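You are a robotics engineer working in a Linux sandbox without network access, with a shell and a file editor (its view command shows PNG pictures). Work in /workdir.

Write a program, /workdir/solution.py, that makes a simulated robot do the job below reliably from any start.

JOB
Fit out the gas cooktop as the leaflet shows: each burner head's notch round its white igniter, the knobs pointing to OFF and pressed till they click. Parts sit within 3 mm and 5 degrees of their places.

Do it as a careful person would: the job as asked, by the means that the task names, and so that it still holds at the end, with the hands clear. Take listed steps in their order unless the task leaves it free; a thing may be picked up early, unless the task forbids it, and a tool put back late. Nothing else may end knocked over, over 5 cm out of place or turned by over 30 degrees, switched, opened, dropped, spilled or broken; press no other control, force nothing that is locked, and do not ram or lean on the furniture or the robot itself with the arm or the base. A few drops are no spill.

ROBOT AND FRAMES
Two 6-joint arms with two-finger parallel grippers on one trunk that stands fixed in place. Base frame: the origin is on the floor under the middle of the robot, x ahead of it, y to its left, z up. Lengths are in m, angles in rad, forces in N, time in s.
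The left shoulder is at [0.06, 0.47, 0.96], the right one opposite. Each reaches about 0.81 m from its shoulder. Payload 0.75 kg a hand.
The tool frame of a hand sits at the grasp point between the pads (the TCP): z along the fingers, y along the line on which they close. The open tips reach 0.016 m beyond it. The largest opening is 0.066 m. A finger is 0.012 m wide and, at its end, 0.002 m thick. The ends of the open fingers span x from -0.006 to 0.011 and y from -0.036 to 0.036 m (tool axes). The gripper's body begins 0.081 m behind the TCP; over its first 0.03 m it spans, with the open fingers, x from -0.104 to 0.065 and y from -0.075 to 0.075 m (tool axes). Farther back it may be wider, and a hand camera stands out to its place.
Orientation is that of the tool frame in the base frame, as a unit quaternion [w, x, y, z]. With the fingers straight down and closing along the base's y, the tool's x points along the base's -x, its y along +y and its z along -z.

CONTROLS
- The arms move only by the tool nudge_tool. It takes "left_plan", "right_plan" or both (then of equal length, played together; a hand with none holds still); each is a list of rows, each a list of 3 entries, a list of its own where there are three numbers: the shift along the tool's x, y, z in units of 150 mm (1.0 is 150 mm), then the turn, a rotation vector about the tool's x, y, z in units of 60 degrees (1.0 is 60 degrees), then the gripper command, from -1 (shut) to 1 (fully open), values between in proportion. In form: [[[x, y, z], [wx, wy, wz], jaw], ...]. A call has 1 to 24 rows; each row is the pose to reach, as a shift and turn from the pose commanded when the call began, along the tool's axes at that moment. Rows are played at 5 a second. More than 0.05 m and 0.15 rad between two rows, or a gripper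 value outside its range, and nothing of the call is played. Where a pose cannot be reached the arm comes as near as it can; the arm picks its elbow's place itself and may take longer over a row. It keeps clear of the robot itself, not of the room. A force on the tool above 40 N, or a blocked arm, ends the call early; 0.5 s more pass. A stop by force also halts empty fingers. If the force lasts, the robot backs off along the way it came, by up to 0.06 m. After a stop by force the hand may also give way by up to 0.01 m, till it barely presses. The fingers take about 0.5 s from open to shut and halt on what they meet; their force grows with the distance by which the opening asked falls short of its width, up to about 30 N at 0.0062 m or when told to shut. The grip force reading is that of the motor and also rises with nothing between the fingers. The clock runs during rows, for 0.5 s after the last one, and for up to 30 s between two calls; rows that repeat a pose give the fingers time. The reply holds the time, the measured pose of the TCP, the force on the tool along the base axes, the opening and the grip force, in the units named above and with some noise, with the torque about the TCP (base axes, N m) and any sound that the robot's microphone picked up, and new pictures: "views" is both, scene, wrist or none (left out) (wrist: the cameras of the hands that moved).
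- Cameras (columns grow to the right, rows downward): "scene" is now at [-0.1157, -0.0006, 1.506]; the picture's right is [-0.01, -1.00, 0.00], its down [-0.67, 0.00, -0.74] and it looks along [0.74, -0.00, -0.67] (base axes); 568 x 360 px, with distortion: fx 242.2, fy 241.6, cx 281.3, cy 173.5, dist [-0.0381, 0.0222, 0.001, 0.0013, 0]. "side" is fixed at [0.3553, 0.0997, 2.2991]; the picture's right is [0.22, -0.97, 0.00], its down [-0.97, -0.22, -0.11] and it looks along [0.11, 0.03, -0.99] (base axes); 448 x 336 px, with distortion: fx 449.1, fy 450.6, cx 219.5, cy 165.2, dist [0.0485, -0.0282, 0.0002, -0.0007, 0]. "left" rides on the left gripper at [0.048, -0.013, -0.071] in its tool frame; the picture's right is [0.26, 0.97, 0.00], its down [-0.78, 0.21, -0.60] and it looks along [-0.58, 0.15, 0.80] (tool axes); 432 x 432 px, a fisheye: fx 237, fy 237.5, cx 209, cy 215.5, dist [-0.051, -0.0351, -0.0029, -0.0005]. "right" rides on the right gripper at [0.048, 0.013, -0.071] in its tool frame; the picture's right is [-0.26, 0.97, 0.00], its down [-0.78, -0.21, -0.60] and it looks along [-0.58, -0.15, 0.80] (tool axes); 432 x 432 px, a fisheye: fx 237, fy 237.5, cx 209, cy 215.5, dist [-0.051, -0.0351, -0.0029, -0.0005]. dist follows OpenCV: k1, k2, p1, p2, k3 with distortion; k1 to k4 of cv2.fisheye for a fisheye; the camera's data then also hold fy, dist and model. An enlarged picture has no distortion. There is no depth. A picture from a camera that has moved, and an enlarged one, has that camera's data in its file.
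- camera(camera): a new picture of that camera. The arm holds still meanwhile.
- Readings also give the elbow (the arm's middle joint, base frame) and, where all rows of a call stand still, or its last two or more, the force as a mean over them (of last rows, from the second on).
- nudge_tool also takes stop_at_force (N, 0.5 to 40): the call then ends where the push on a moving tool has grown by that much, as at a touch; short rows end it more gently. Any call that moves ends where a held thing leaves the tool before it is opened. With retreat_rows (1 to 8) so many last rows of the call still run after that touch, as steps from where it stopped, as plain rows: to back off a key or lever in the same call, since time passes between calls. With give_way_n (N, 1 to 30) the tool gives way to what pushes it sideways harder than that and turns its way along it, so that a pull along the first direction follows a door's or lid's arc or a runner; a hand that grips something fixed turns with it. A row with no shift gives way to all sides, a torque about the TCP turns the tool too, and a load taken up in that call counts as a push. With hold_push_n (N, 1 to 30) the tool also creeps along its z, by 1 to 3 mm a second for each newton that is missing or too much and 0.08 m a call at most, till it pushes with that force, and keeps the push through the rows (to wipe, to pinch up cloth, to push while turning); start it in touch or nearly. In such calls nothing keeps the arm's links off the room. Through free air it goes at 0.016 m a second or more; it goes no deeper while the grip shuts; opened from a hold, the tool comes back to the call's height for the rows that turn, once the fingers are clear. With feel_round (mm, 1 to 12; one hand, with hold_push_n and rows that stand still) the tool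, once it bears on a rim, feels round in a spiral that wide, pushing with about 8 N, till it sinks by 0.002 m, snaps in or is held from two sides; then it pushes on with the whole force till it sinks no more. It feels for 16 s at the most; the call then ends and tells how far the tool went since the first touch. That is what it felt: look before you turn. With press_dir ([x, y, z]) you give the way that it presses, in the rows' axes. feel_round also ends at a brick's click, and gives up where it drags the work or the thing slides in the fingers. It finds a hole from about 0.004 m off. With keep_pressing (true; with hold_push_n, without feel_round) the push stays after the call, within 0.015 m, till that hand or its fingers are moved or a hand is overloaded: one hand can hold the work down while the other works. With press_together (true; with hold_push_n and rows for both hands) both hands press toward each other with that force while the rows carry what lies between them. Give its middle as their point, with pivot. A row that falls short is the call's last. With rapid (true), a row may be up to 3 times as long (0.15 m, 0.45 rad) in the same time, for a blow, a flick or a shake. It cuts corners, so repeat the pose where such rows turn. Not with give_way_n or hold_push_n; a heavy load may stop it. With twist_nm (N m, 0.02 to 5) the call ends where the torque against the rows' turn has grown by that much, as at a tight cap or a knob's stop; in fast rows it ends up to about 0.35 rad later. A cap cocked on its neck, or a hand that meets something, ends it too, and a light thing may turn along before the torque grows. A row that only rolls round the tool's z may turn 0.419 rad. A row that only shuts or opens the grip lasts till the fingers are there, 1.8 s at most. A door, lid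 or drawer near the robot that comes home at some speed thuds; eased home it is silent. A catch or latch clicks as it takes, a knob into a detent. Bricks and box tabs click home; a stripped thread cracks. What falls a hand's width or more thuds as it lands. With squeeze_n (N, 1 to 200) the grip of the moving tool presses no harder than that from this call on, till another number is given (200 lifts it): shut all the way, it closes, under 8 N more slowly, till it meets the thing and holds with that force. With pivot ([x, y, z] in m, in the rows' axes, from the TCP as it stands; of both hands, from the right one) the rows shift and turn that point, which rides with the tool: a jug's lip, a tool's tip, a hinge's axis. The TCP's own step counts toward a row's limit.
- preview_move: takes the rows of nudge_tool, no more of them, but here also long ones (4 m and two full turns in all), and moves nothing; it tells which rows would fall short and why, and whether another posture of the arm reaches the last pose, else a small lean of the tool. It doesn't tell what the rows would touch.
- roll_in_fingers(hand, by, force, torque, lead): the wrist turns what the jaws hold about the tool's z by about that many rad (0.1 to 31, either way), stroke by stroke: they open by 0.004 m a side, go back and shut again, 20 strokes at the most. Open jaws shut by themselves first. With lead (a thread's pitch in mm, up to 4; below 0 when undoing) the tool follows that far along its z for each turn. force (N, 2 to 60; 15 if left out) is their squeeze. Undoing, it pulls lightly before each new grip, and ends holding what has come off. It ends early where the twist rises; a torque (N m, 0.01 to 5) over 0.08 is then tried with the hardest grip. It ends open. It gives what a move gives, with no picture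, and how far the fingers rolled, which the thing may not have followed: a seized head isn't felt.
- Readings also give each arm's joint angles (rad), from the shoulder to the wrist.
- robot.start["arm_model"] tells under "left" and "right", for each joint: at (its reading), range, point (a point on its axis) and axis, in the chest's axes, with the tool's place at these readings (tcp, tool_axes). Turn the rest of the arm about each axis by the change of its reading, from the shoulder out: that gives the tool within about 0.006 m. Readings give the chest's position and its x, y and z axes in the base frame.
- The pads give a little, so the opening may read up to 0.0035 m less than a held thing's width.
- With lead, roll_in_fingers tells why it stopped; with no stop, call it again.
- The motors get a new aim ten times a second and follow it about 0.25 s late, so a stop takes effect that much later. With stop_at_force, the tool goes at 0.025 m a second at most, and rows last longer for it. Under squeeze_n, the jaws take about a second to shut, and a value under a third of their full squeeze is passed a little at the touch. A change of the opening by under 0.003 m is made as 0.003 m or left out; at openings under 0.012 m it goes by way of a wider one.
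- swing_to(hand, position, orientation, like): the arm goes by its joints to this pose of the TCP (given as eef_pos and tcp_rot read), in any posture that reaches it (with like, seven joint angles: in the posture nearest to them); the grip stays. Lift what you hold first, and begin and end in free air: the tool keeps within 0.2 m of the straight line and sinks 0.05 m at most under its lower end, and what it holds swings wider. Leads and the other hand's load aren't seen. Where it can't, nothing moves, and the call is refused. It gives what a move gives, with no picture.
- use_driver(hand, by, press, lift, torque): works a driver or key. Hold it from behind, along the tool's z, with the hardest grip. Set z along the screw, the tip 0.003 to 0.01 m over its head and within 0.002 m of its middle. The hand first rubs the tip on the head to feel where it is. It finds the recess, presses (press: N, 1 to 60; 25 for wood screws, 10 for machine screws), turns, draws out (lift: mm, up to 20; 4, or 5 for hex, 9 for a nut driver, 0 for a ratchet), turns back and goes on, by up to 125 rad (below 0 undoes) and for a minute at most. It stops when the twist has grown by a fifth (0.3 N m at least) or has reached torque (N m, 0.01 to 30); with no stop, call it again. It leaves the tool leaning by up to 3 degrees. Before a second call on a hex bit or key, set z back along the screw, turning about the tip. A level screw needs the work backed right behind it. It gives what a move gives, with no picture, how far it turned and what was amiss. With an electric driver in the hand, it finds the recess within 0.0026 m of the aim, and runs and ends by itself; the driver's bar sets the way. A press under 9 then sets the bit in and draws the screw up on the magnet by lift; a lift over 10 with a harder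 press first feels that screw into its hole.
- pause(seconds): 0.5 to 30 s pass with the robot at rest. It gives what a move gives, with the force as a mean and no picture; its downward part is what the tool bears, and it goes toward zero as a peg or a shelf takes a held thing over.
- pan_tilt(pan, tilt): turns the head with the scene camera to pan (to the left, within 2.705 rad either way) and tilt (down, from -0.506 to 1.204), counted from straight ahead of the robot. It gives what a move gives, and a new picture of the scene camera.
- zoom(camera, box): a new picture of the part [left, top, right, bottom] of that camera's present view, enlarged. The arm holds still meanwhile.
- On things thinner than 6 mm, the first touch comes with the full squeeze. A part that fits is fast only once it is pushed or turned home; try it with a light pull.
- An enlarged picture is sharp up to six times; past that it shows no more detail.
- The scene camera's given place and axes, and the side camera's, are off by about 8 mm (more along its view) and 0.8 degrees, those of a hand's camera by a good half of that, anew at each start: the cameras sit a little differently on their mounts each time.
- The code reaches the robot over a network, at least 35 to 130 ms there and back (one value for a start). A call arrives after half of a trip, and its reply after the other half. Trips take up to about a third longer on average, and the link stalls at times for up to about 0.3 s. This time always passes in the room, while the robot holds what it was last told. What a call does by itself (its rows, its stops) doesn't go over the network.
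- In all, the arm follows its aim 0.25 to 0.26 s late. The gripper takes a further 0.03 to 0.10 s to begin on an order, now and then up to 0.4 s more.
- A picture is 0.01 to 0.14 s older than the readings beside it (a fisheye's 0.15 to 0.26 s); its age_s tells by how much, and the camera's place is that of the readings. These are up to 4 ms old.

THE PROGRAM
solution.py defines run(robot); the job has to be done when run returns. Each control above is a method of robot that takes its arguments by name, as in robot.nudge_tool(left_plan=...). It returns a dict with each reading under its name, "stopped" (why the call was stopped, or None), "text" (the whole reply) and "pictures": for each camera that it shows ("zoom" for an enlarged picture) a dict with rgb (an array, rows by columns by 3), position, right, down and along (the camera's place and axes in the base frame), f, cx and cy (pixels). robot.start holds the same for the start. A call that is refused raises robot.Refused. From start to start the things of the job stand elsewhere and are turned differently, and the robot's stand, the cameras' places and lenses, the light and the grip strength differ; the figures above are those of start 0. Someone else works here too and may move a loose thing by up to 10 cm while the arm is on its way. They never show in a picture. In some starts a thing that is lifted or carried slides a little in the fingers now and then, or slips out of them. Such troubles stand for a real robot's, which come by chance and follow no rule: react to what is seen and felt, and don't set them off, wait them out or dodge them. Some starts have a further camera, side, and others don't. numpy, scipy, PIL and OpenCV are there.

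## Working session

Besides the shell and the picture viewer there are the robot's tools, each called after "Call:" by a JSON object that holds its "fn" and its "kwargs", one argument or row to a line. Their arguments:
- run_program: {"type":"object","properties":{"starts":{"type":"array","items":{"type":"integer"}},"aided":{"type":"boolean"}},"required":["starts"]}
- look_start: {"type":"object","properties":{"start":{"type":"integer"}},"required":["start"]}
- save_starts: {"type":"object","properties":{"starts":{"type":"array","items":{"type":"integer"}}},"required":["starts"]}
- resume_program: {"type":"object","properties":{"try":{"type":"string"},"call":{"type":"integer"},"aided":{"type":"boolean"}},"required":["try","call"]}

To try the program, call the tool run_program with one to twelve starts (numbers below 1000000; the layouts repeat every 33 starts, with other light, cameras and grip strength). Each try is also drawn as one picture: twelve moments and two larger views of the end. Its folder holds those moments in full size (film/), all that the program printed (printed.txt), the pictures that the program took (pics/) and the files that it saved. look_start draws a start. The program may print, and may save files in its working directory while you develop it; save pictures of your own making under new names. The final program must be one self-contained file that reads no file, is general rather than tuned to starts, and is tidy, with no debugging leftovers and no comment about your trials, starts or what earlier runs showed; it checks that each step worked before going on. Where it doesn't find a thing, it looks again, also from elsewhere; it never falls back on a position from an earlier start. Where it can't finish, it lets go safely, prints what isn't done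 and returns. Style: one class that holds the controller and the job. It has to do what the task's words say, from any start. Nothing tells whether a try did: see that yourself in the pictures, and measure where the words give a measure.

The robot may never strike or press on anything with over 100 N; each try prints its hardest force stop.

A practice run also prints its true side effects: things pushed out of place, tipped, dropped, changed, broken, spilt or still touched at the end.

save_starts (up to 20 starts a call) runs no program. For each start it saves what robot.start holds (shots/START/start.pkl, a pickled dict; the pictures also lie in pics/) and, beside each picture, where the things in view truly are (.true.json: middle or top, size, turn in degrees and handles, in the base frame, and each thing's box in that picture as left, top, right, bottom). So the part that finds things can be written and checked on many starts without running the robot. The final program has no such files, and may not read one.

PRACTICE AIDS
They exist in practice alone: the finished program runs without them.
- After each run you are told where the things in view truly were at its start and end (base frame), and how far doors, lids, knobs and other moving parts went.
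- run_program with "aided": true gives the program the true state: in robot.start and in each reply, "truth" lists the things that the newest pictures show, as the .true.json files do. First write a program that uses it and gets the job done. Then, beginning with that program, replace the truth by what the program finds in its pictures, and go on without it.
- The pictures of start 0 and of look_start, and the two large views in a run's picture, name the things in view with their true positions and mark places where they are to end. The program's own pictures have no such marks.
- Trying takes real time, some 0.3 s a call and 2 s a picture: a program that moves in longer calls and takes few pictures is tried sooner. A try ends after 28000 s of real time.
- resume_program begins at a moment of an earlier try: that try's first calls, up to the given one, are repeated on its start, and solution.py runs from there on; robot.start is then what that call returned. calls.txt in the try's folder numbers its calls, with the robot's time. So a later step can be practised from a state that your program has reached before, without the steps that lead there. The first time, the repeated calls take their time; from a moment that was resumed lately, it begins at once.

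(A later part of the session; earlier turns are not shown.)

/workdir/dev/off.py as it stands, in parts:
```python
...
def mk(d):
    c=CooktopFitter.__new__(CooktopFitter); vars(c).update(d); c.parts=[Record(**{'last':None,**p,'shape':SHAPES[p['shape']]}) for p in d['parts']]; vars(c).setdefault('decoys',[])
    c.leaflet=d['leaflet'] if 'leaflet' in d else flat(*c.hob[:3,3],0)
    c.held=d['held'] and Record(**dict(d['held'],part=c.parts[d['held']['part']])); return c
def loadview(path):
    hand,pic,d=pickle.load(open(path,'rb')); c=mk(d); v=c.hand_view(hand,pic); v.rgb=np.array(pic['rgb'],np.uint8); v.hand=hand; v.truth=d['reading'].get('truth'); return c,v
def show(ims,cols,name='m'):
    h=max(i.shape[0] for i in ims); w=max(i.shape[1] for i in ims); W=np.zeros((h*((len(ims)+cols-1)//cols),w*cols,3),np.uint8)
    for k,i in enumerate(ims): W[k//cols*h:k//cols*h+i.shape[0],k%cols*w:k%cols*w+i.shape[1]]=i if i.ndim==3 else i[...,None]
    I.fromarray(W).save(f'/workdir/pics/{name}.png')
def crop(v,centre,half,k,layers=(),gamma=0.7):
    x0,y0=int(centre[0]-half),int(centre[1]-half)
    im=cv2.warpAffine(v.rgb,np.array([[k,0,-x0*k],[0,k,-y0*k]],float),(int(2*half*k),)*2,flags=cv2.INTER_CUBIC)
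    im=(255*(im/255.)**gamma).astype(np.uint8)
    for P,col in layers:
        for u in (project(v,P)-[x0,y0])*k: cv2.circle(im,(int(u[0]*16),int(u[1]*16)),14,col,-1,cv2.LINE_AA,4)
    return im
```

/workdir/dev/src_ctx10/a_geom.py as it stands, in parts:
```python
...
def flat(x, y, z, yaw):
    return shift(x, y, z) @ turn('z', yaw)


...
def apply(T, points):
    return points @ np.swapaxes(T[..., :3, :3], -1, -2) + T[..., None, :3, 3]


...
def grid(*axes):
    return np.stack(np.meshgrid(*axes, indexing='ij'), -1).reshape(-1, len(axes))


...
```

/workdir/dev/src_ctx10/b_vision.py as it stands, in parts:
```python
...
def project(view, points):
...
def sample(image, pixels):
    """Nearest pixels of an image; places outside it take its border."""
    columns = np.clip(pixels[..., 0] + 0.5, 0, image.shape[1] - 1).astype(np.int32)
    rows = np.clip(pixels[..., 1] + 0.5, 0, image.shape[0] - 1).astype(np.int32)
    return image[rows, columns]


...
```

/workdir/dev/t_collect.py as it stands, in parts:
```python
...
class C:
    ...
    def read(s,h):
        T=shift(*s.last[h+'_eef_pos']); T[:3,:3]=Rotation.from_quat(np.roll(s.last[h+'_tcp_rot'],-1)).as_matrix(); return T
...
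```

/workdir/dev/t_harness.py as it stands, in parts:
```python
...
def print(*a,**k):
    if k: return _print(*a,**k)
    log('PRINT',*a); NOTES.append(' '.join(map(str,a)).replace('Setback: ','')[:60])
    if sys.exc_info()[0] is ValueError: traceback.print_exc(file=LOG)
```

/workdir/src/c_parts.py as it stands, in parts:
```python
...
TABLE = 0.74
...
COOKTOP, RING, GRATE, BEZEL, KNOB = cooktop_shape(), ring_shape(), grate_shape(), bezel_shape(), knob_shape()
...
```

Call:
{"fn": "run_program", "kwargs": {
  "starts": [20,21,22,23,24,25],
  "aided": false
}}

```text
start 20: the program ran to its end; ended at 989 s after 604 calls; force stops 0; side effects: none; picture: runs/044_start20/film.png
truly, at the start (base frame, m): gas cooktop middle [0.62, 0.11, 0.777], turned -90.0 degrees; drip ring middle [0.441, 0.52, 0.747], turned -95.0 degrees; large burner head middle [0.43, -0.096, 0.752], turned -9.0 degrees; large burner cap middle [0.581, 0.439, 0.747], turned 81.0 degrees; burner grate middle [0.724, 0.448, 0.765], turned -84.0 degrees; knob bezel middle [0.403, 0.348, 0.744], turned -78.0 degrees; drip ring middle [0.455, -0.403, 0.747], turned 102.0 degrees; small burner head middle [0.427, 0.247, 0.752], turned 142.0 degrees; small burner cap middle [0.435, 0.059, 0.747], turned 121.0 degrees; burner grate middle [0.716, -0.273, 0.765], turned 14.0 degrees; knob bezel middle [0.426, -0.172, 0.744], turned -83.0 degrees; control knob middle [0.5, 0.403, 0.752], turned 102.0 degrees; control knob middle [0.433, 0.163, 0.752], turned 2.0 degrees
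truly, at the end (base frame, m): gas cooktop middle [0.613, 0.117, 0.777], turned -91.0 degrees; drip ring middle [0.644, 0.233, 0.793], turned -60.0 degrees; large burner head middle [0.641, 0.234, 0.804], turned -91.0 degrees; large burner cap middle [0.642, 0.233, 0.817], turned 65.0 degrees; burner grate middle [0.642, 0.233, 0.811], turned -91.0 degrees; knob bezel middle [0.514, 0.163, 0.79], turned -77.0 degrees; drip ring middle [0.639, -0.001, 0.793], turned -134.0 degrees; small burner head middle [0.639, -0.001, 0.804], turned -91.0 degrees; small burner cap middle [0.639, 0.0, 0.817], turned -149.0 degrees; burner grate middle [0.639, -0.001, 0.811], turned -91.0 degrees; knob bezel middle [0.513, 0.073, 0.79], turned -27.0 degrees; control knob middle [0.512, 0.073, 0.807], turned -90.0 degrees; control knob middle [0.513, 0.163, 0.807], turned -91.0 degrees
['stopped in row 3 (left hand): the held thing left the tool; ', 'The cooktop is fitted out.']

start 21: the program ran to its end; ended at 1217 s after 643 calls; force stops 0; side effects: none; picture: runs/044_start21/film.png
truly, at the start (base frame, m): gas cooktop middle [0.642, 0.091, 0.777], turned 96.0 degrees; drip ring middle [0.476, 0.639, 0.747], turned -151.0 degrees; large burner head middle [0.426, -0.046, 0.752], turned 23.0 degrees; large burner cap middle [0.399, 0.271, 0.747], turned -90.0 degrees; burner grate middle [0.769, 0.503, 0.765], turned -23.0 degrees; knob bezel middle [0.535, 0.453, 0.744], turned -66.0 degrees; drip ring middle [0.503, -0.302, 0.747], turned -166.0 degrees; small burner head middle [0.439, 0.394, 0.752], turned 131.0 degrees; small burner cap middle [0.41, 0.053, 0.747], turned 165.0 degrees; burner grate middle [0.747, -0.277, 0.765], turned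 65.0 degrees; knob bezel middle [0.431, -0.162, 0.744], turned -94.0 degrees; control knob middle [0.382, 0.154, 0.752], turned -91.0 degrees; control knob middle [0.444, 0.164, 0.752], turned 130.0 degrees
truly, at the end (base frame, m): gas cooktop middle [0.518, 0.145, 0.777], turned 115.0 degrees; drip ring middle [0.443, 0.239, 0.793], turned -141.0 degrees; large burner head middle [0.544, 0.026, 0.804], turned 117.0 degrees; large burner cap middle [0.544, 0.025, 0.817], turned -6.0 degrees; burner grate middle [0.441, 0.24, 0.811], turned -155.0 degrees; knob bezel middle [0.512, 0.401, 0.744], turned -76.0 degrees; drip ring middle [0.545, 0.027, 0.793], turned 159.0 degrees; small burner head middle [0.443, 0.239, 0.804], turned 116.0 degrees; small burner cap middle [0.443, 0.239, 0.817], turned 159.0 degrees; burner grate middle [0.543, 0.025, 0.811], turned 115.0 degrees; knob bezel middle [0.431, -0.162, 0.744], turned -94.0 degrees; control knob middle [0.45, 0.553, 0.752], turned -107.0 degrees; control knob middle [0.432, 0.622, 0.752], turned -96.0 degrees
['the bezel is not where it was', 'the bezel is out of reach', 'the bezel is out of reach', 'the bezel is not to be seen', 'the bezel is not to be seen', 'the bezel is not to be seen', 'the bezel is not to be seen', 'Not fitted: bezel, bezel, knob, knob']

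start 22: the program ran to its end; ended at 760 s after 467 calls; force stops 0; side effects: none; picture: runs/044_start22/film.png
truly, at the start (base frame, m): gas cooktop middle [0.586, 0.164, 0.777], turned -91.0 degrees; drip ring middle [0.375, 0.648, 0.747], turned 68.0 degrees; large burner head middle [0.366, -0.067, 0.752], turned -17.0 degrees; large burner cap middle [0.395, 0.268, 0.747], turned 91.0 degrees; burner grate middle [0.686, 0.635, 0.765], turned -98.0 degrees; knob bezel middle [0.422, 0.446, 0.744], turned -159.0 degrees; drip ring middle [0.418, -0.265, 0.747], turned -25.0 degrees; small burner head middle [0.39, 0.361, 0.752], turned 152.0 degrees; small burner cap middle [0.364, 0.036, 0.747], turned -107.0 degrees; burner grate middle [0.624, -0.201, 0.765], turned 110.0 degrees; knob bezel middle [0.478, -0.11, 0.744], turned 177.0 degrees; control knob middle [0.33, 0.243, 0.752], turned 179.0 degrees; control knob middle [0.386, 0.157, 0.752], turned 137.0 degrees
truly, at the end (base frame, m): gas cooktop middle [0.56, 0.178, 0.777], turned -97.0 degrees; drip ring middle [0.604, 0.291, 0.793], turned 72.0 degrees; large burner head middle [0.603, 0.291, 0.804], turned -99.0 degrees; large burner cap middle [0.603, 0.291, 0.817], turned -6.0 degrees; burner grate middle [0.602, 0.291, 0.811], turned -97.0 degrees; knob bezel middle [0.467, 0.236, 0.79], turned 179.0 degrees; drip ring middle [0.574, 0.057, 0.793], turned 52.0 degrees; small burner head middle [0.573, 0.058, 0.804], turned -99.0 degrees; small burner cap middle [0.573, 0.058, 0.817], turned -144.0 degrees; burner grate middle [0.571, 0.057, 0.811], turned 173.0 degrees; knob bezel middle [0.455, 0.146, 0.79], turned -176.0 degrees; control knob middle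 [0.466, 0.236, 0.807], turned -95.0 degrees; control knob middle [0.455, 0.147, 0.807], turned -97.0 degrees
['The cooktop is fitted out.']

start 23: the program ran to its end; ended at 742 s after 444 calls; force stops 0; side effects: none; picture: runs/044_start23/film.png
truly, at the start (base frame, m): gas cooktop middle [0.57, 0.16, 0.777], turned -90.0 degrees; drip ring middle [0.511, 0.625, 0.747], turned -99.0 degrees; large burner head middle [0.477, -0.136, 0.752], turned -26.0 degrees; large burner cap middle [0.373, 0.244, 0.747], turned 160.0 degrees; burner grate middle [0.71, 0.562, 0.765], turned 25.0 degrees; knob bezel middle [0.498, 0.441, 0.744], turned 74.0 degrees; drip ring middle [0.462, -0.31, 0.747], turned -81.0 degrees; small burner head middle [0.35, 0.334, 0.752], turned -79.0 degrees; small burner cap middle [0.353, -0.035, 0.747], turned -14.0 degrees; burner grate middle [0.692, -0.223, 0.765], turned 55.0 degrees; knob bezel middle [0.366, -0.123, 0.744], turned -167.0 degrees; control knob middle [0.357, 0.042, 0.752], turned 67.0 degrees; control knob middle [0.394, 0.13, 0.752], turned 9.0 degrees
truly, at the end (base frame, m): gas cooktop middle [0.548, 0.172, 0.777], turned -95.0 degrees; drip ring middle [0.589, 0.287, 0.793], turned -163.0 degrees; large burner head middle [0.587, 0.287, 0.804], turned -95.0 degrees; large burner cap middle [0.586, 0.287, 0.817], turned 65.0 degrees; burner grate middle [0.586, 0.286, 0.811], turned -95.0 degrees; knob bezel middle [0.454, 0.226, 0.79], turned 173.0 degrees; drip ring middle [0.567, 0.052, 0.793], turned -143.0 degrees; small burner head middle [0.566, 0.052, 0.804], turned -94.0 degrees; small burner cap middle [0.566, 0.053, 0.817], turned -35.0 degrees; burner grate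 middle [0.565, 0.053, 0.811], turned 175.0 degrees; knob bezel middle [0.445, 0.137, 0.79], turned -83.0 degrees; control knob middle [0.445, 0.136, 0.807], turned -96.0 degrees; control knob middle [0.453, 0.226, 0.807], turned -95.0 degrees
['The cooktop is fitted out.']

start 24: the program ran to its end; ended at 796 s after 518 calls; force stops 0; side effects: none; picture: runs/044_start24/film.png
truly, at the start (base frame, m): gas cooktop middle [0.57, 0.16, 0.777], turned -90.0 degrees; drip ring middle [0.439, 0.678, 0.747], turned 79.0 degrees; large burner head middle [0.367, -0.043, 0.752], turned 28.0 degrees; large burner cap middle [0.382, 0.452, 0.747], turned 101.0 degrees; burner grate middle [0.652, 0.536, 0.765], turned -25.0 degrees; knob bezel middle [0.498, 0.431, 0.744], turned 96.0 degrees; drip ring middle [0.489, -0.306, 0.747], turned -73.0 degrees; small burner head middle [0.382, 0.366, 0.752], turned 156.0 degrees; small burner cap middle [0.357, 0.067, 0.747], turned -89.0 degrees; burner grate middle [0.69, -0.184, 0.765], turned -93.0 degrees; knob bezel middle [0.548, -0.171, 0.744], turned -128.0 degrees; control knob middle [0.357, 0.257, 0.752], turned 71.0 degrees; control knob middle [0.375, 0.171, 0.752], turned -81.0 degrees
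truly, at the end (base frame, m): gas cooktop middle [0.548, 0.172, 0.777], turned -95.0 degrees; drip ring middle [0.588, 0.286, 0.793], turned 3.0 degrees; large burner head middle [0.587, 0.288, 0.804], turned -96.0 degrees; large burner cap middle [0.586, 0.288, 0.817], turned -144.0 degrees; burner grate middle [0.587, 0.286, 0.811], turned -95.0 degrees; knob bezel middle [0.452, 0.226, 0.79], turned -1.0 degrees; drip ring middle [0.567, 0.052, 0.793], turned -117.0 degrees; small burner head middle [0.566, 0.052, 0.804], turned -95.0 degrees; small burner cap middle [0.567, 0.052, 0.817], turned -154.0 degrees; burner grate middle [0.566, 0.051, 0.811], turned 85.0 degrees; knob bezel middle [0.444, 0.136, 0.79], turned -94.0 degrees; control knob middle [0.453, 0.226, 0.807], turned -93.0 degrees; control knob middle [0.445, 0.137, 0.807], turned -95.0 degrees
['the drip ring does not show in the fingers', 'stopped in row 8 (left hand): the held thing left the tool; ', 'The cooktop is fitted out.']

start 25: the program ran to its end; ended at 938 s after 563 calls; force stops 0; side effects: none; picture: runs/044_start25/film.png
truly, at the start (base frame, m): gas cooktop middle [0.623, 0.122, 0.777], turned -93.0 degrees; drip ring middle [0.463, 0.572, 0.747], turned -107.0 degrees; large burner head middle [0.418, -0.142, 0.752], turned -7.0 degrees; large burner cap middle [0.608, 0.427, 0.747], turned -87.0 degrees; burner grate middle [0.775, 0.521, 0.765], turned 88.0 degrees; knob bezel middle [0.491, 0.445, 0.744], turned -110.0 degrees; drip ring middle [0.462, -0.318, 0.747], turned -147.0 degrees; small burner head middle [0.421, 0.286, 0.752], turned 132.0 degrees; small burner cap middle [0.412, -0.042, 0.747], turned -95.0 degrees; burner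 grate middle [0.674, -0.288, 0.765], turned 67.0 degrees; knob bezel middle [0.505, -0.164, 0.744], turned 45.0 degrees; control knob middle [0.429, 0.148, 0.752], turned 153.0 degrees; control knob middle [0.414, 0.06, 0.752], turned 7.0 degrees
truly, at the end (base frame, m): gas cooktop middle [0.625, 0.123, 0.777], turned -91.0 degrees; drip ring middle [0.655, 0.24, 0.793], turned -73.0 degrees; large burner head middle [0.654, 0.24, 0.804], turned -91.0 degrees; large burner cap middle [0.654, 0.24, 0.817], turned -74.0 degrees; burner grate middle [0.654, 0.239, 0.811], turned 89.0 degrees; knob bezel middle [0.526, 0.169, 0.79], turned -157.0 degrees; drip ring middle [0.652, 0.005, 0.793], turned 172.0 degrees; small burner head middle [0.652, 0.005, 0.804], turned -90.0 degrees; small burner cap middle [0.651, 0.005, 0.817], turned -65.0 degrees; burner grate middle [0.651, 0.005, 0.811], turned -91.0 degrees; knob bezel middle [0.525, 0.079, 0.79], turned 104.0 degrees; control knob middle [0.526, 0.169, 0.807], turned -91.0 degrees; control knob middle [0.525, 0.079, 0.807], turned -91.0 degrees
['the knob is not where it was', 'the cooktop is not to be seen', 'the cooktop is not to be seen', 'The cooktop is fitted out.']
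```

```bash
cd /workdir; grep -E "PLAN|PRINT|STOP|SURVEY|FOUND|BAD|False" runs/044_start21/log.txt | sed 's/np.float64//g' | cut -c1-230
```

```text
7 SURVEY False missing ['bezel']
PLAN 1 drip ring left lean 27 cost 1.7 seat [474.6 644.4 741.6] [606.8 214.1 787.3]
PLAN tow [606.7 214.5 787.3] [-62.5  29.2   0. ]
PLAN 4 large burner cap left lean 0 cost 4.0 put_down [403.4 278.  740.9] [500.  510.  741.3]
PLAN tow [606.7 214.5 787.3] [-62.5  29.2   0. ]
PLAN 11 knob left lean 0 cost 4.0 put_down [449.3 170.4 741.2] [500.  410.  741.3]
PLAN tow [606.7 214.5 787.3] [-62.5  29.2   0. ]
99 FOUND bezel False [((1.18), 440, -156, 741), ((0.59), 492, 498, 741), ((0.56), 810, 431, 741), ((0.5), 482, -328, 741)] TRUE []
99 SURVEY [-49.0 27.4 0.0 | 0.0 0.0 6.1] missing ['bezel']
PLAN 0 drip ring right lean 27 cost 2.2 seat [ 512.2 -294.2  741.9] [598.1   5.9 787.3]
PLAN 3 small burner head left lean 0 cost 1.4 seat [441.3 400.6 741.3] [548.1 236.6 793.3]
PLAN tow [686.8 193.2 787.3] [-13.7   6.1   0. ]
160 FOUND bezel False [((1.18), 440, -156, 741), ((0.68), 494, 412, 741), ((0.64), 503, 403, 741), ((0.6), 492, 498, 741)] TRUE []
160 SURVEY [-12.4 2.5 0.0 | 0.0 0.0 2.7] missing ['bezel']
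PLAN 2 large burner head right lean 40 cost 8.5 seat [433.1 -39.7 741.3] [591.5   9.  793.3]
183 INSERT large burner head False [2.0 1.2 9.3 | 0.4 -0.6 -0.0] TRUE None
PLAN 5 small burner cap left lean 9 cost 1.5 seat [417.5  59.9 741. ] [529.7 238.2 811.3]
225 INSPECT small burner cap BAD [-1.4 0.1 2.4 | 3.1 -3.6 -0.1] TRUE None
PLAN 5 small burner cap left lean 9 cost 1.2 seat [527.  237.1 813.7] [528.3 236.6 811.3]
PLAN 4 large burner cap left lean 35 cost 5.9 seat [500.  510.  741.3] [591.4   8.7 811.3]
PLAN tow [672.4 201.1 787.3] [-38.5  16.9   0. ]
PLAN 10 knob left lean 0 cost 11.9 put_down [388.2 160.2 741.2] [450.  560.  741.3]
PLAN tow [672.4 201.1 787.3] [-38.5  16.9   0. ]
280 FOUND bezel False [((1.19), 440, -156, 741), ((0.66), 801, 436, 741), ((0.64), 493, 411, 741), ((0.57), 822, 431, 741)] TRUE []
280 SURVEY [-29.0 6.1 0.0 | 0.0 0.0 6.3] missing ['bezel']
PLAN tow [668.1 132.3 787.3] [-36.7  20.4   0. ]
PLAN 10 knob left lean 0 cost 9.2 put_down [500.  410.  741.3] [430.  630.  741.3]
PLAN tow [668.1 132.3 787.3] [-36.7  20.4   0. ]
316 FOUND bezel False [((1.18), 440, -156, 741), ((0.66), 802, 436, 741), ((0.61), 425, 629, 741), ((0.57), 822, 431, 741)] TRUE []
316 SURVEY [-35.7 14.6 0.0 | 0.0 0.0 4.1] missing ['bezel']
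PLAN 7 grate left lean 17 cost 65.6 slide [769.8 513.  741.1] [679.9 507.5 741.1]
PLAN 7 grate left lean 40 cost 3.1 seat [679.2 507.3 740.5] [446.4 245.4 787.3]
PLAN 6 grate right lean 30 cost 89.4 slide [ 756.5 -266.6  741.4] [ 655.8 -296.   741.4]
PLAN 6 grate right lean 45 cost 26.4 pass_over [ 658.2 -296.8  743.1] [460.    0.  842.3]
PLAN 6 grate left lean 40 cost 3.7 seat [456.2  -0.2 880.3] [549.5  33.4 787.3]
415 INSPECT grate BAD [-12.6 -13.6 -1.8 | -0.1 -0.0 0.3] TRUE None
PLAN 6 grate left lean 35 cost 3.8 seat [544.1  30.7 785.5] [526.3  36.1 787.3]
441 FOUND bezel False [((0.72), 632, 156, 784), ((0.67), 576, 119, 833), ((0.6), 555, 122, 833), ((0.55), 593, 238, 786)] TRUE []
445 FOUND bezel (array([590. ,  85.6, 827.4]), 30) [((0.8), 590, 86, 827), ((0.7), 593, 229, 787), ((0.66), 547, 0, 830), ((0.6), 582, 48, 837)] TRUE []
PLAN 9 bezel left lean 9 cost 5.8 put_down [590.   85.6 827.4] [510.  530.  741.3]
PRINT Setback: the bezel is not where it was
457 FOUND bezel False [((1.2), 439, -156, 741), ((0.62), 425, 629, 741), ((0.48), 443, 561, 741), ((0.47), 361, 175, 741)] TRUE []
457 SURVEY [0.4 0.0 0.0 | 0.0 0.0 0.0] missing ['bezel']
460 FOUND bezel False [((0.72), 591, 234, 787), ((0.68), 512, 83, 834), ((0.64), 539, 97, 834), ((0.6), 492, 24, 834)] TRUE []
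462 FOUND bezel False [((0.72), 633, 157, 784), ((0.66), 557, 123, 833), ((0.58), 576, 119, 833), ((0.57), 557, 140, 828)] TRUE []
466 FOUND bezel False [((0.69), 548, 0, 830), ((0.68), 593, 230, 787), ((0.64), 581, 48, 837), ((0.61), 560, -32, 836)] TRUE []
471 FOUND bezel False [] TRUE []
475 FOUND bezel False [((0.47), 852, -114, 742)] TRUE []
479 FOUND bezel (array([513.7, 407.8, 741.3]), 0) [((1.33), 514, 408, 741), ((0.68), 438, 313, 840), ((0.66), 406, 288, 834), ((0.62), 408, 262, 813)] TRUE []
PLAN 9 bezel left lean 18 cost inf seat [513.7 407.8 741.3] [593.6 236.7 787.3]
481 FOUND bezel (array([514.1, 408.2, 741.3]), 0) [((1.04), 514, 408, 741), ((0.58), 494, 304, 826), ((0.5), 474, 335, 833), ((0.5), 456, 304, 806)] TRUE []
PRINT Setback: the bezel is out of reach
488 SURVEY [0.0 -0.0 0.0 | 0.0 0.0 -0.0] missing []
PLAN 9 bezel left lean 18 cost inf seat [514.1 408.2 741.3] [593.6 236.7 787.3]
490 FOUND bezel (array([514.1, 408.3, 741.1]), 0) [((0.94), 514, 408, 741), ((0.55), 492, 306, 829), ((0.52), 480, 337, 833), ((0.49), 465, 321, 834)] TRUE []
PRINT Setback: the bezel is out of reach
497 SURVEY [-0.0 0.0 0.0 | 0.0 0.0 0.0] missing []
PLAN 9 bezel left lean 18 cost inf seat [514.1 408.3 741.1] [593.6 236.7 787.3]
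499 FOUND bezel False [((0.77), 514, 408, 741), ((0.54), 487, 310, 829), ((0.53), 480, 337, 833), ((0.52), 452, 327, 831)] TRUE []
501 FOUND bezel False [((0.66), 577, 119, 833), ((0.65), 557, 121, 833), ((0.54), 592, 236, 787), ((0.5), 569, 146, 828)] TRUE []
505 FOUND bezel False [((0.67), 594, 230, 787), ((0.64), 565, 2, 834), ((0.62), 548, -1, 829), ((0.61), 560, -31, 835)] TRUE []
510 FOUND bezel False [] TRUE []
514 FOUND bezel False [((0.53), 853, -114, 741)] TRUE []
518 FOUND bezel False [((0.72), 432, 308, 832), ((0.7), 514, 408, 741), ((0.66), 407, 287, 835), ((0.65), 435, 293, 841)] TRUE []
520 FOUND bezel False [((0.73), 414, 213, 826), ((0.69), 429, 217, 829), ((0.68), 455, 199, 833), ((0.66), 472, 207, 833)] TRUE []
522 FOUND bezel False [((0.72), 514, 73, 835), ((0.71), 519, 37, 832), ((0.64), 513, 59, 825), ((0.63), 488, 20, 836)] TRUE []
526 FOUND bezel False [((1.21), 439, -155, 742), ((0.67), 507, -99, 788), ((0.34), 541, -87, 822), ((0.32), 570, -67, 793)] TRUE []
PRINT Setback: the bezel is not to be seen
533 FOUND bezel False [((1.21), 439, -156, 741), ((0.6), 425, 630, 741), ((0.53), 361, 164, 741), ((0.52), 433, 620, 741)] TRUE []
533 SURVEY [-0.0 -0.0 0.0 | 0.0 0.0 -0.0] missing ['bezel']
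535 FOUND bezel (array([514.2, 408. , 741.1]), 0) [((0.81), 514, 408, 741), ((0.54), 468, 318, 833), ((0.53), 480, 337, 833), ((0.51), 493, 305, 829)] TRUE []
PLAN 9 bezel left lean 18 cost inf seat [514.2 408.  741.1] [593.5 236.7 787.3]
537 FOUND bezel False [((0.6), 514, 408, 741), ((0.55), 455, 303, 804), ((0.54), 492, 306, 829), ((0.53), 474, 333, 833)] TRUE []
539 FOUND bezel False [((0.72), 632, 157, 784), ((0.61), 557, 121, 833), ((0.55), 576, 120, 833), ((0.53), 593, 236, 787)] TRUE []
543 FOUND bezel False [((0.74), 548, -1, 829), ((0.6), 562, -29, 832), ((0.58), 586, 37, 836), ((0.56), 556, -14, 828)] TRUE []
548 FOUND bezel False [] TRUE []
552 FOUND bezel False [((0.45), 853, -114, 741)] TRUE []
556 FOUND bezel False [((0.69), 430, 310, 837), ((0.65), 407, 288, 834), ((0.62), 443, 276, 840), ((0.57), 409, 265, 815)] TRUE []
558 FOUND bezel False [((0.69), 432, 213, 833), ((0.66), 415, 211, 831), ((0.64), 453, 199, 836), ((0.61), 395, 204, 834)] TRUE []
560 FOUND bezel False [((0.71), 518, 37, 833), ((0.68), 513, 73, 835), ((0.63), 489, 19, 835), ((0.62), 525, 60, 829)] TRUE []
564 FOUND bezel False [((1.22), 439, -155, 742), ((0.45), 517, -94, 794), ((0.41), 549, -82, 821), ((0.36), 571, -72, 822)] TRUE []
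PRINT Setback: the bezel is not to be seen
571 FOUND bezel False [((1.21), 439, -156, 741), ((0.61), 425, 629, 741), ((0.53), 361, 164, 741), ((0.52), 443, 561, 741)] TRUE []
571 SURVEY [0.0 0.0 0.0 | 0.0 0.0 0.0] missing ['bezel']
573 FOUND bezel False [((0.58), 468, 318, 833), ((0.56), 514, 408, 741), ((0.54), 492, 305, 827), ((0.53), 480, 337, 833)] TRUE []
575 FOUND bezel False [((0.72), 632, 157, 784), ((0.65), 559, 121, 833), ((0.56), 593, 236, 786), ((0.56), 575, 119, 833)] TRUE []
579 FOUND bezel False [((0.71), 594, 229, 787), ((0.65), 547, -1, 831), ((0.65), 560, -27, 835), ((0.61), 590, 87, 827)] TRUE []
584 FOUND bezel False [] TRUE []
588 FOUND bezel False [((0.46), 852, -114, 741)] TRUE []
592 FOUND bezel False [((0.67), 407, 287, 835), ((0.64), 431, 310, 836), ((0.63), 416, 302, 840), ((0.61), 409, 262, 814)] TRUE []
594 FOUND bezel False [((0.74), 429, 217, 830), ((0.7), 455, 198, 833), ((0.63), 410, 218, 826), ((0.62), 417, 251, 837)] TRUE []
596 FOUND bezel False [((0.73), 520, 37, 832), ((0.7), 516, 74, 833), ((0.68), 486, 25, 836), ((0.6), 513, 60, 827)] TRUE []
600 FOUND bezel False [((1.2), 439, -155, 742), ((0.62), 506, -99, 788), ((0.37), 570, -72, 822), ((0.34), 449, -162, 749)] TRUE []
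PRINT Setback: the bezel is not to be seen
607 FOUND bezel False [((1.21), 439, -156, 741), ((0.6), 425, 629, 741), ((0.53), 361, 164, 741), ((0.52), 433, 620, 741)] TRUE []
607 SURVEY [-0.0 -0.0 0.0 | 0.0 0.0 0.0] missing ['bezel']
609 FOUND bezel False [((0.6), 492, 307, 831), ((0.59), 514, 408, 741), ((0.59), 468, 318, 833), ((0.56), 480, 337, 832)] TRUE []
611 FOUND bezel False [((0.71), 633, 156, 784), ((0.58), 577, 119, 833), ((0.57), 560, 121, 833), ((0.56), 593, 236, 787)] TRUE []
615 FOUND bezel False [((0.66), 548, -1, 830), ((0.64), 594, 231, 787), ((0.62), 555, -16, 826), ((0.58), 585, 37, 836)] TRUE []
620 FOUND bezel False [] TRUE []
624 FOUND bezel False [((0.48), 852, -114, 742)] TRUE []
628 FOUND bezel False [((0.68), 430, 308, 833), ((0.67), 407, 288, 836), ((0.63), 408, 262, 813), ((0.57), 443, 276, 841)] TRUE []
630 FOUND bezel False [((0.73), 430, 216, 833), ((0.63), 471, 207, 836), ((0.63), 417, 251, 838), ((0.62), 453, 199, 836)] TRUE []
632 FOUND bezel False [((0.7), 503, 76, 835), ((0.7), 516, 73, 832), ((0.66), 514, 35, 833), ((0.64), 527, 49, 833)] TRUE []
636 FOUND bezel False [((1.31), 439, -155, 742), ((0.49), 518, -93, 794), ((0.38), 551, -81, 820), ((0.37), 445, -166, 749)] TRUE []
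PRINT Setback: the bezel is not to be seen
PRINT Not fitted: bezel, bezel, knob, knob
```

View /workdir/runs/044_start21/film.png

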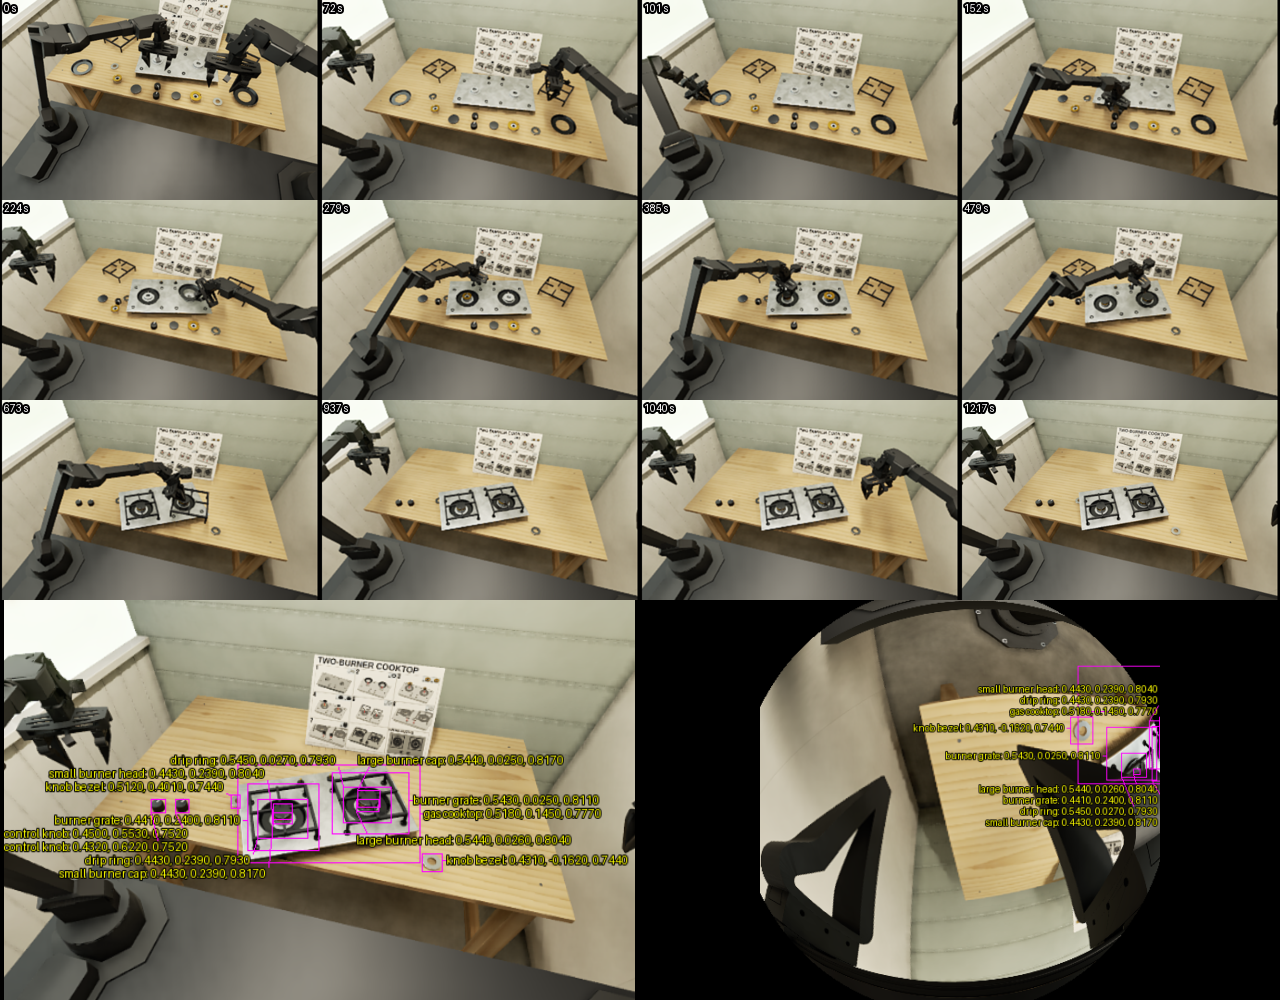

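```bash
cd /workdir; cat dev/off.py; ls runs/044_start21 | grep -E "scene|state" | head -50 | tr '\n' ' '
```

```text
import sys,glob,json,time,pickle,os,PIL.Image as I
src=''.join(open(f).read() for f in sorted(glob.glob('/workdir/src/*.py')))
exec(src)
np.set_printoptions(precision=2, suppress=True, linewidth=200)
SHAPES={s.name:s for s,_ in STEPS}
def fmt(v): return '[%s | %s]'%(' '.join('%.1f'%x for x in v[:3]*1e3),' '.join('%.1f'%x for x in v[3:]/DEG))
def mk(d):
    c=CooktopFitter.__new__(CooktopFitter); vars(c).update(d); c.parts=[Record(**{'last':None,**p,'shape':SHAPES[p['shape']]}) for p in d['parts']]; vars(c).setdefault('decoys',[])
    c.leaflet=d['leaflet'] if 'leaflet' in d else flat(*c.hob[:3,3],0)
    c.held=d['held'] and Record(**dict(d['held'],part=c.parts[d['held']['part']])); return c
def loadview(path):
    hand,pic,d=pickle.load(open(path,'rb')); c=mk(d); v=c.hand_view(hand,pic); v.rgb=np.array(pic['rgb'],np.uint8); v.hand=hand; v.truth=d['reading'].get('truth'); return c,v
def show(ims,cols,name='m'):
    h=max(i.shape[0] for i in ims); w=max(i.shape[1] for i in ims); W=np.zeros((h*((len(ims)+cols-1)//cols),w*cols,3),np.uint8)
    for k,i in enumerate(ims): W[k//cols*h:k//cols*h+i.shape[0],k%cols*w:k%cols*w+i.shape[1]]=i if i.ndim==3 else i[...,None]
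    I.fromarray(W).save(f'/workdir/pics/{name}.png')
def crop(v,centre,half,k,layers=(),gamma=0.7):
    x0,y0=int(centre[0]-half),int(centre[1]-half)
    im=cv2.warpAffine(v.rgb,np.array([[k,0,-x0*k],[0,k,-y0*k]],float),(int(2*half*k),)*2,flags=cv2.INTER_CUBIC)
    im=(255*(im/255.)**gamma).astype(np.uint8)
    for P,col in layers:
        for u in (project(v,P)-[x0,y0])*k: cv2.circle(im,(int(u[0]*16),int(u[1]*16)),14,col,-1,cv2.LINE_AA,4)
    return im
scene_160.pkl scene_280.pkl scene_316.pkl scene_457.pkl scene_488.pkl scene_497.pkl scene_533.pkl scene_571.pkl scene_607.pkl scene_643.pkl scene_7.pkl scene_99.pkl state_101.pkl state_127.pkl state_147.pkl state_160.pkl state_165.pkl state_200.pkl state_225.pkl state_227.pkl state_252.pkl state_267.pkl state_280.pkl state_285.pkl state_302.pkl state_316.pkl state_32.pkl state_321.pkl state_333.pkl state_357.pkl state_371.pkl state_384.pkl state_415.pkl state_439.pkl state_445.pkl state_457.pkl state_479.pkl state_488.pkl state_497.pkl state_533.pkl state_535.pkl state_54.pkl state_571.pkl state_607.pkl state_69.pkl state_7.pkl state_84.pkl state_99.pkl 
```

```bash
cd /workdir; cat > /tmp/w3.py <<'EOF'
exec(open('/workdir/dev/off.py').read())
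ims=[]
for n,P in ((7,(0.54,0.46)),(99,(0.52,0.42)),(160,(0.514,0.408)),(457,(0.514,0.408))):
    v,d=pickle.load(open(f'/workdir/runs/044_start21/scene_{n}.pkl','rb')); v.rgb=np.clip(v.image,0,255).astype(np.uint8)
    d2=pickle.load(open(f'/workdir/runs/044_start21/state_{n}.pkl','rb')); v.pose=d2['scene_fix']@v.pose
    ims.append(crop(v,project(v,np.array([*P,0.745])),70,3,gamma=1))
for n in (479,481,499,526):
    c,v=loadview(f'/workdir/runs/044_start21/view_{n}.pkl')
    ims.append(crop(v,project(v,np.array([0.514,0.408,0.745] if n<520 else [0.439,-0.155,0.745])),70,3,gamma=1))
show(ims,4)
EOF
timeout 60 python3 /tmp/w3.py
```

```text
(no output)
```

View /workdir/pics/m.png

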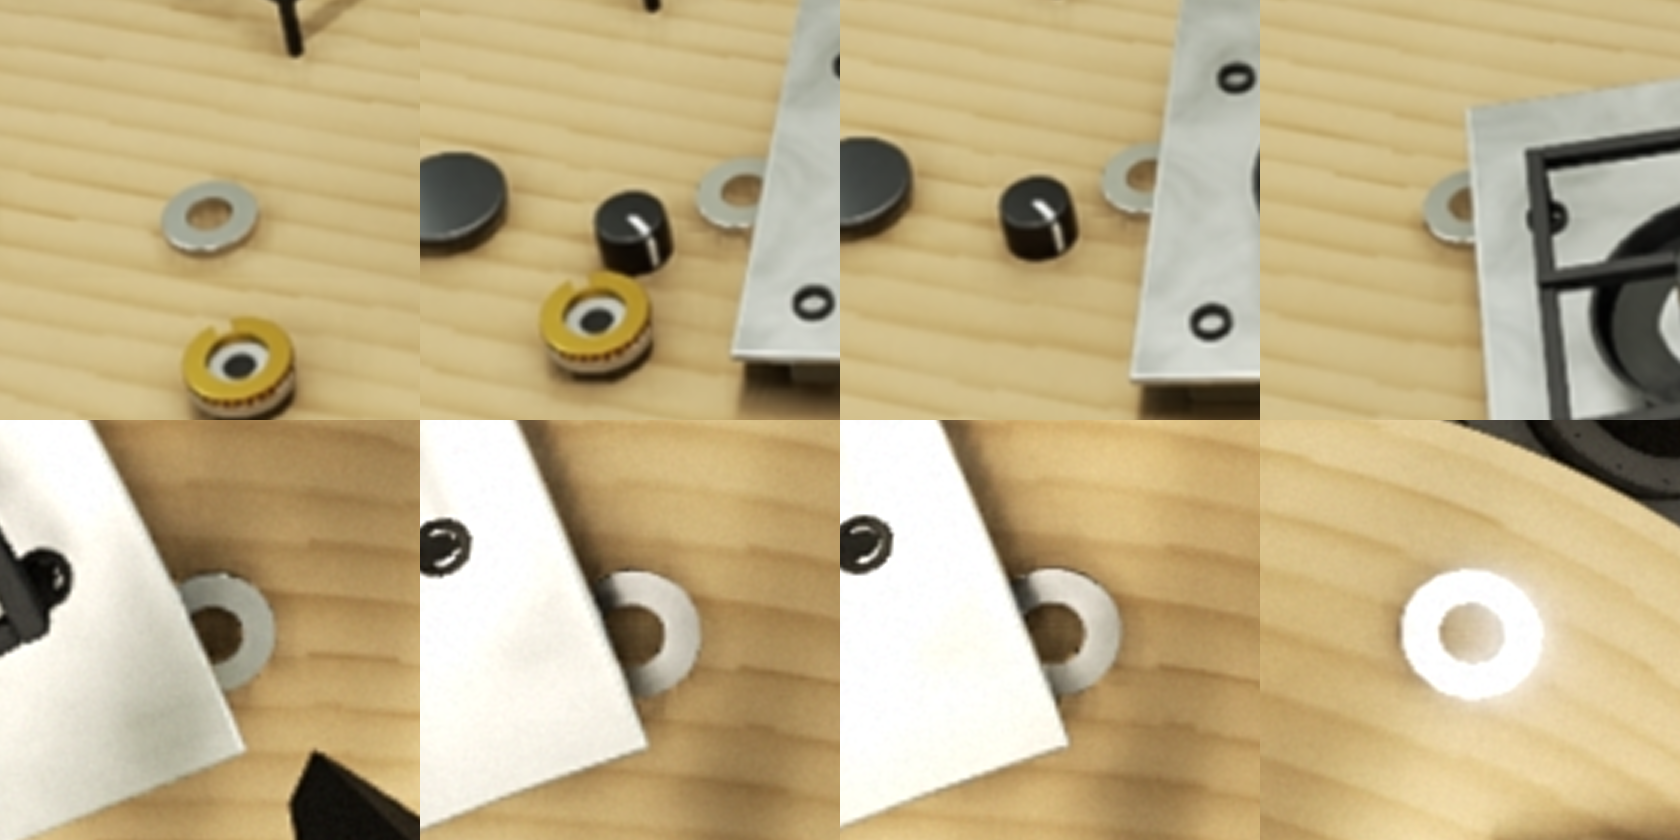

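```bash
cd /workdir; cat > /tmp/w4.py <<'EOF'
exec(open('/workdir/dev/off.py').read())
rows=[]
for f in sorted(glob.glob('/workdir/runs/04[0124]_*/scene_7.pkl')):
    v,d=pickle.load(open(f,'rb')); d2=pickle.load(open(f.replace('scene_','state_'),'rb')); v.pose=d2['scene_fix']@v.pose; c=mk(d2)
    P=[p.pose for p in c.parts[8:10] if p.pose is not None]
    if 'start21' in f: P.append(flat(0.541,0.459,0.74,0))
    tb=sample(v.blue,project(v,grid(np.linspace(0.36,0.8,40),np.linspace(-0.35,0.7,80),[TABLE])))
    print(f.split('/')[-2],'table',np.percentile(tb,[10,50,60,65]).round(2),'bezels',[np.percentile(sample(v.blue,project(v,apply(T,BEZEL.face))),[33,66]).round(2) for T in P], 'caps',[np.percentile(sample(v.blue,project(v,apply(p.pose,p.shape.face))),[33]).round(2)[0] for p in c.parts[4:6]+c.parts[:2] if p.pose is not None])
EOF
timeout 200 python3 /tmp/w4.py; for s in 25 24 20; do echo == $s; grep -E -B3 -A2 "PRINT S" runs/044_start$s/log.txt | sed 's/np.float64//g' | cut -c1-200; done
```

```text
040_start10 table [-0.03  0.02  0.14  0.29] bezels [array([0.4 , 0.41])] caps [np.float64(0.37), np.float64(0.35), np.float64(0.41), np.float64(0.35)]
040_start11 table [-0.04  0.03  0.15  0.28] bezels [array([0.38, 0.38]), array([0.28, 0.28])] caps [np.float64(0.33), np.float64(0.31), np.float64(0.37), np.float64(0.32)]
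040_start2 table [-0.06  0.03  0.22  0.25] bezels [array([0.26, 0.27]), array([0.27, 0.27])] caps [np.float64(0.3), np.float64(0.3), np.float64(0.25), np.float64(0.28)]
040_start6 table [-0.04  0.03  0.25  0.29] bezels [array([0.37, 0.37]), array([0.31, 0.31])] caps [np.float64(0.37), np.float64(0.32), np.float64(0.4), np.float64(0.33)]
040_start8 table [-0.04  0.04  0.27  0.31] bezels [array([0.4, 0.4]), array([0.3, 0.3])] caps [np.float64(0.38), np.float64(0.32), np.float64(0.47), np.float64(0.34)]
040_start9 table [-0.04  0.03  0.25  0.28] bezels [array([0.33, 0.33]), array([0.31, 0.31])] caps [np.float64(0.36), np.float64(0.34), np.float64(0.32), np.float64(0.36)]
041_start13 table [-0.04  0.03  0.2   0.29] bezels [array([0.36, 0.37]), array([0.28, 0.28])] caps [np.float64(0.36), np.float64(0.32), np.float64(0.44), np.float64(0.35)]
041_start14 table [-0.04  0.03  0.07  0.2 ] bezels [array([0.36, 0.36]), array([0.31, 0.31])] caps [np.float64(0.35), np.float64(0.34), np.float64(0.3), np.float64(0.35)]
041_start15 table [-0.04  0.03  0.15  0.28] bezels [array([0.39, 0.4 ]), array([0.3, 0.3])] caps [np.float64(0.37), np.float64(0.35), np.float64(0.42), np.float64(0.35)]
041_start18 table [-0.08  0.05  0.11  0.23] bezels [array([0.25, 0.28]), array([0.26, 0.26])] caps [np.float64(0.29), np.float64(0.25), np.float64(0.33), np.float64(0.27)]
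041_start19 table [-0.05  0.04  0.13  0.29] bezels [array([0.46, 0.47]), array([0.29, 0.29])] caps [np.float64(0.35), np.float64(0.3), np.float64(0.49), np.float64(0.34)]
041_start49 table [-0.04  0.03  0.05  0.08] bezels [array([0.28, 0.28]), array([0.34, 0.35])] caps [np.float64(0.32), np.float64(0.31), np.float64(0.31), np.float64(0.38)]
042_start35 table [-0.04  0.03  0.28  0.29] bezels [array([0.31, 0.31]), array([0.32, 0.32])] caps [np.float64(0.36), np.float64(0.35), np.float64(0.34), np.float64(0.34)]
042_start37 table [-0.05  0.03  0.14  0.26] bezels [array([0.27, 0.28]), array([0.32, 0.32])] caps [np.float64(0.32), np.float64(0.31), np.float64(0.31), np.float64(0.31)]
042_start39 table [-0.04  0.02  0.28  0.3 ] bezels [array([0.38, 0.38]), array([0.32, 0.32])] caps [np.float64(0.37), np.float64(0.35), np.float64(0.41), np.float64(0.35)]
042_start43 table [-0.05  0.03  0.19  0.28] bezels [array([0.38, 0.38]), array([0.28, 0.28])] caps [np.float64(0.35), np.float64(0.32), np.float64(0.39), np.float64(0.31)]
042_start50 table [-0.03  0.02  0.09  0.25] bezels [array([0.35, 0.37]), array([0.29, 0.29])] caps [np.float64(0.35), np.float64(0.35), np.float64(0.39), np.float64(0.33)]
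042_start82 table [-0.03  0.03  0.06  0.15] bezels [array([0.3 , 0.31]), array([0.39, 0.4 ])] caps [np.float64(0.36), np.float64(0.33), np.float64(0.35), np.float64(0.4)]
044_start20 table [-0.05  0.03  0.06  0.22] bezels [array([0.35, 0.36]), array([0.28, 0.28])] caps [np.float64(0.33), np.float64(0.31), np.float64(0.39), np.float64(0.31)]
044_start21 table [-0.07  0.03  0.05  0.07] bezels [array([0.24, 0.24]), array([0.18, 0.22])] caps [np.float64(0.26), np.float64(0.24), np.float64(0.24), np.float64(0.33)]
044_start22 table [-0.05  0.03  0.16  0.27] bezels [array([0.37, 0.37]), array([0.28, 0.28])] caps [np.float64(0.33), np.float64(0.31), np.float64(0.39), np.float64(0.32)]
044_start23 table [-0.06  0.04  0.12  0.27] bezels [array([0.38, 0.39]), array([0.28, 0.28])] caps [np.float64(0.32), np.float64(0.29), np.float64(0.46), np.float64(0.31)]
044_start24 table [-0.04  0.04  0.25  0.29] bezels [array([0.35, 0.35]), array([0.29, 0.29])] caps [np.float64(0.4), np.float64(0.34), np.float64(0.4), np.float64(0.33)]
044_start25 table [-0.06  0.05  0.08  0.18] bezels [array([0.39, 0.4 ]), array([0.3, 0.3])] caps [np.float64(0.37), np.float64(0.31), np.float64(0.4), np.float64(0.34)]
== 25
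301  part knob [-0.9 0.5 0.7 | 0.0 -0.0 -0.2] sup 0.83 61
302    miss [ 0.9 -0.4  0.9] F [1.8, -0.8, 3.3]
303  part knob [2.7 -0.8 -0.0 | 0.0 0.0 12.2] sup 0.01 0
PRINT Setback: the knob is not where it was
310 FOUND knob (array([426.9, 213.1, 740.1]), 0) [((1.49), 427, 213, 740), ((1.29), 418, 59, 740), ((1.0), 494, 506, 740), ((0.47), 618, 931, 740)] TRUE []
310 SURVEY [-0.4 -0.4 0.0 | 0.0 0.0 -0.2] missing []
--
526  part knob [-0.1 0.3 0.8 | 0.0 0.0 -0.9] sup 1.00 73
526 INSPECT knob ok [-0.2 0.3 0.8 | 0.0 0.0 -0.9] TRUE None
=== MARK 526  t 875.4 cpu 76
PRINT Setback: the cooktop is not to be seen
PRINT Setback: the cooktop is not to be seen
547 SURVEY [64.5 -37.2 0.0 | 0.0 0.0 16.2] missing []
=== MARK 547 over t 901.6 cpu 89
== 24
41  held [2.4 -0.3 -3.6 | -0.4 -2.9 1.5] sup 0.66 78 tilt 1.9 op 0.0015
41 LIFTED grip vs plan [2.1 -0.3 -3.0 | -0.6 -2.9 1.4]
43  held [0.3 0.1 3.5 | -0.2 -11.0 0.5] sup 0.34 41 tilt 9.4 op 0.0014
PRINT Setback: the drip ring does not show in the fingers
51 FOUND drip ring False [((1.2), 488, -305, 741), ((0.49), 469, -301, 740), ((0.24), 507, -319, 740), ((0.22), 639, 543, 740)] TRUE []
51 SURVEY [-0.1 -0.0 0.0 | 0.0 0.0 0.0] missing ['drip ring']
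--
403 LIFTED grip vs plan [-1.6 0.0 -1.6 | -0.0 0.2 0.3]
404 STOP stopped in row 8 (left hand): the held thing left the tool; the commanded pose is now the measured one
404 TEXT stopped in row 8 (left hand): the held thing left the tool; the commanded pose is now the measured one
PRINT Setback: stopped in row 8 (left hand): the held thing left the tool; the commanded pose is now the measured one
412 FOUND bezel (array([347.2, 103.2, 740.4]), 0) [((1.35), 347, 103, 740), ((0.43), 273, 464, 740), ((0.36), 565, 940, 740), ((0.35), 273, 442, 740)] TRUE []
412 SURVEY [-0.7 -0.2 0.0 | 0.0 0.0 -0.1] missing []
== 20
198    miss [ 0.3 -0.6  1.9] F [3.1, 0.8, 4.5]
200 STOP stopped in row 3 (left hand): the held thing left the tool; the commanded pose is now the measured one
200 TEXT stopped in row 3 (left hand): the held thing left the tool; the commanded pose is now the measured one
PRINT Setback: stopped in row 3 (left hand): the held thing left the tool; the commanded pose is now the measured one
208 FOUND small burner head False [((0.28), 311, -274, 740), ((0.28), 230, 442, 740), ((0.25), 256, 430, 740), ((0.24), 305, 521, 740)] TRUE []
208 SURVEY [0.7 0.7 0.0 | 0.0 0.0 -0.1] missing ['small burner head']
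```

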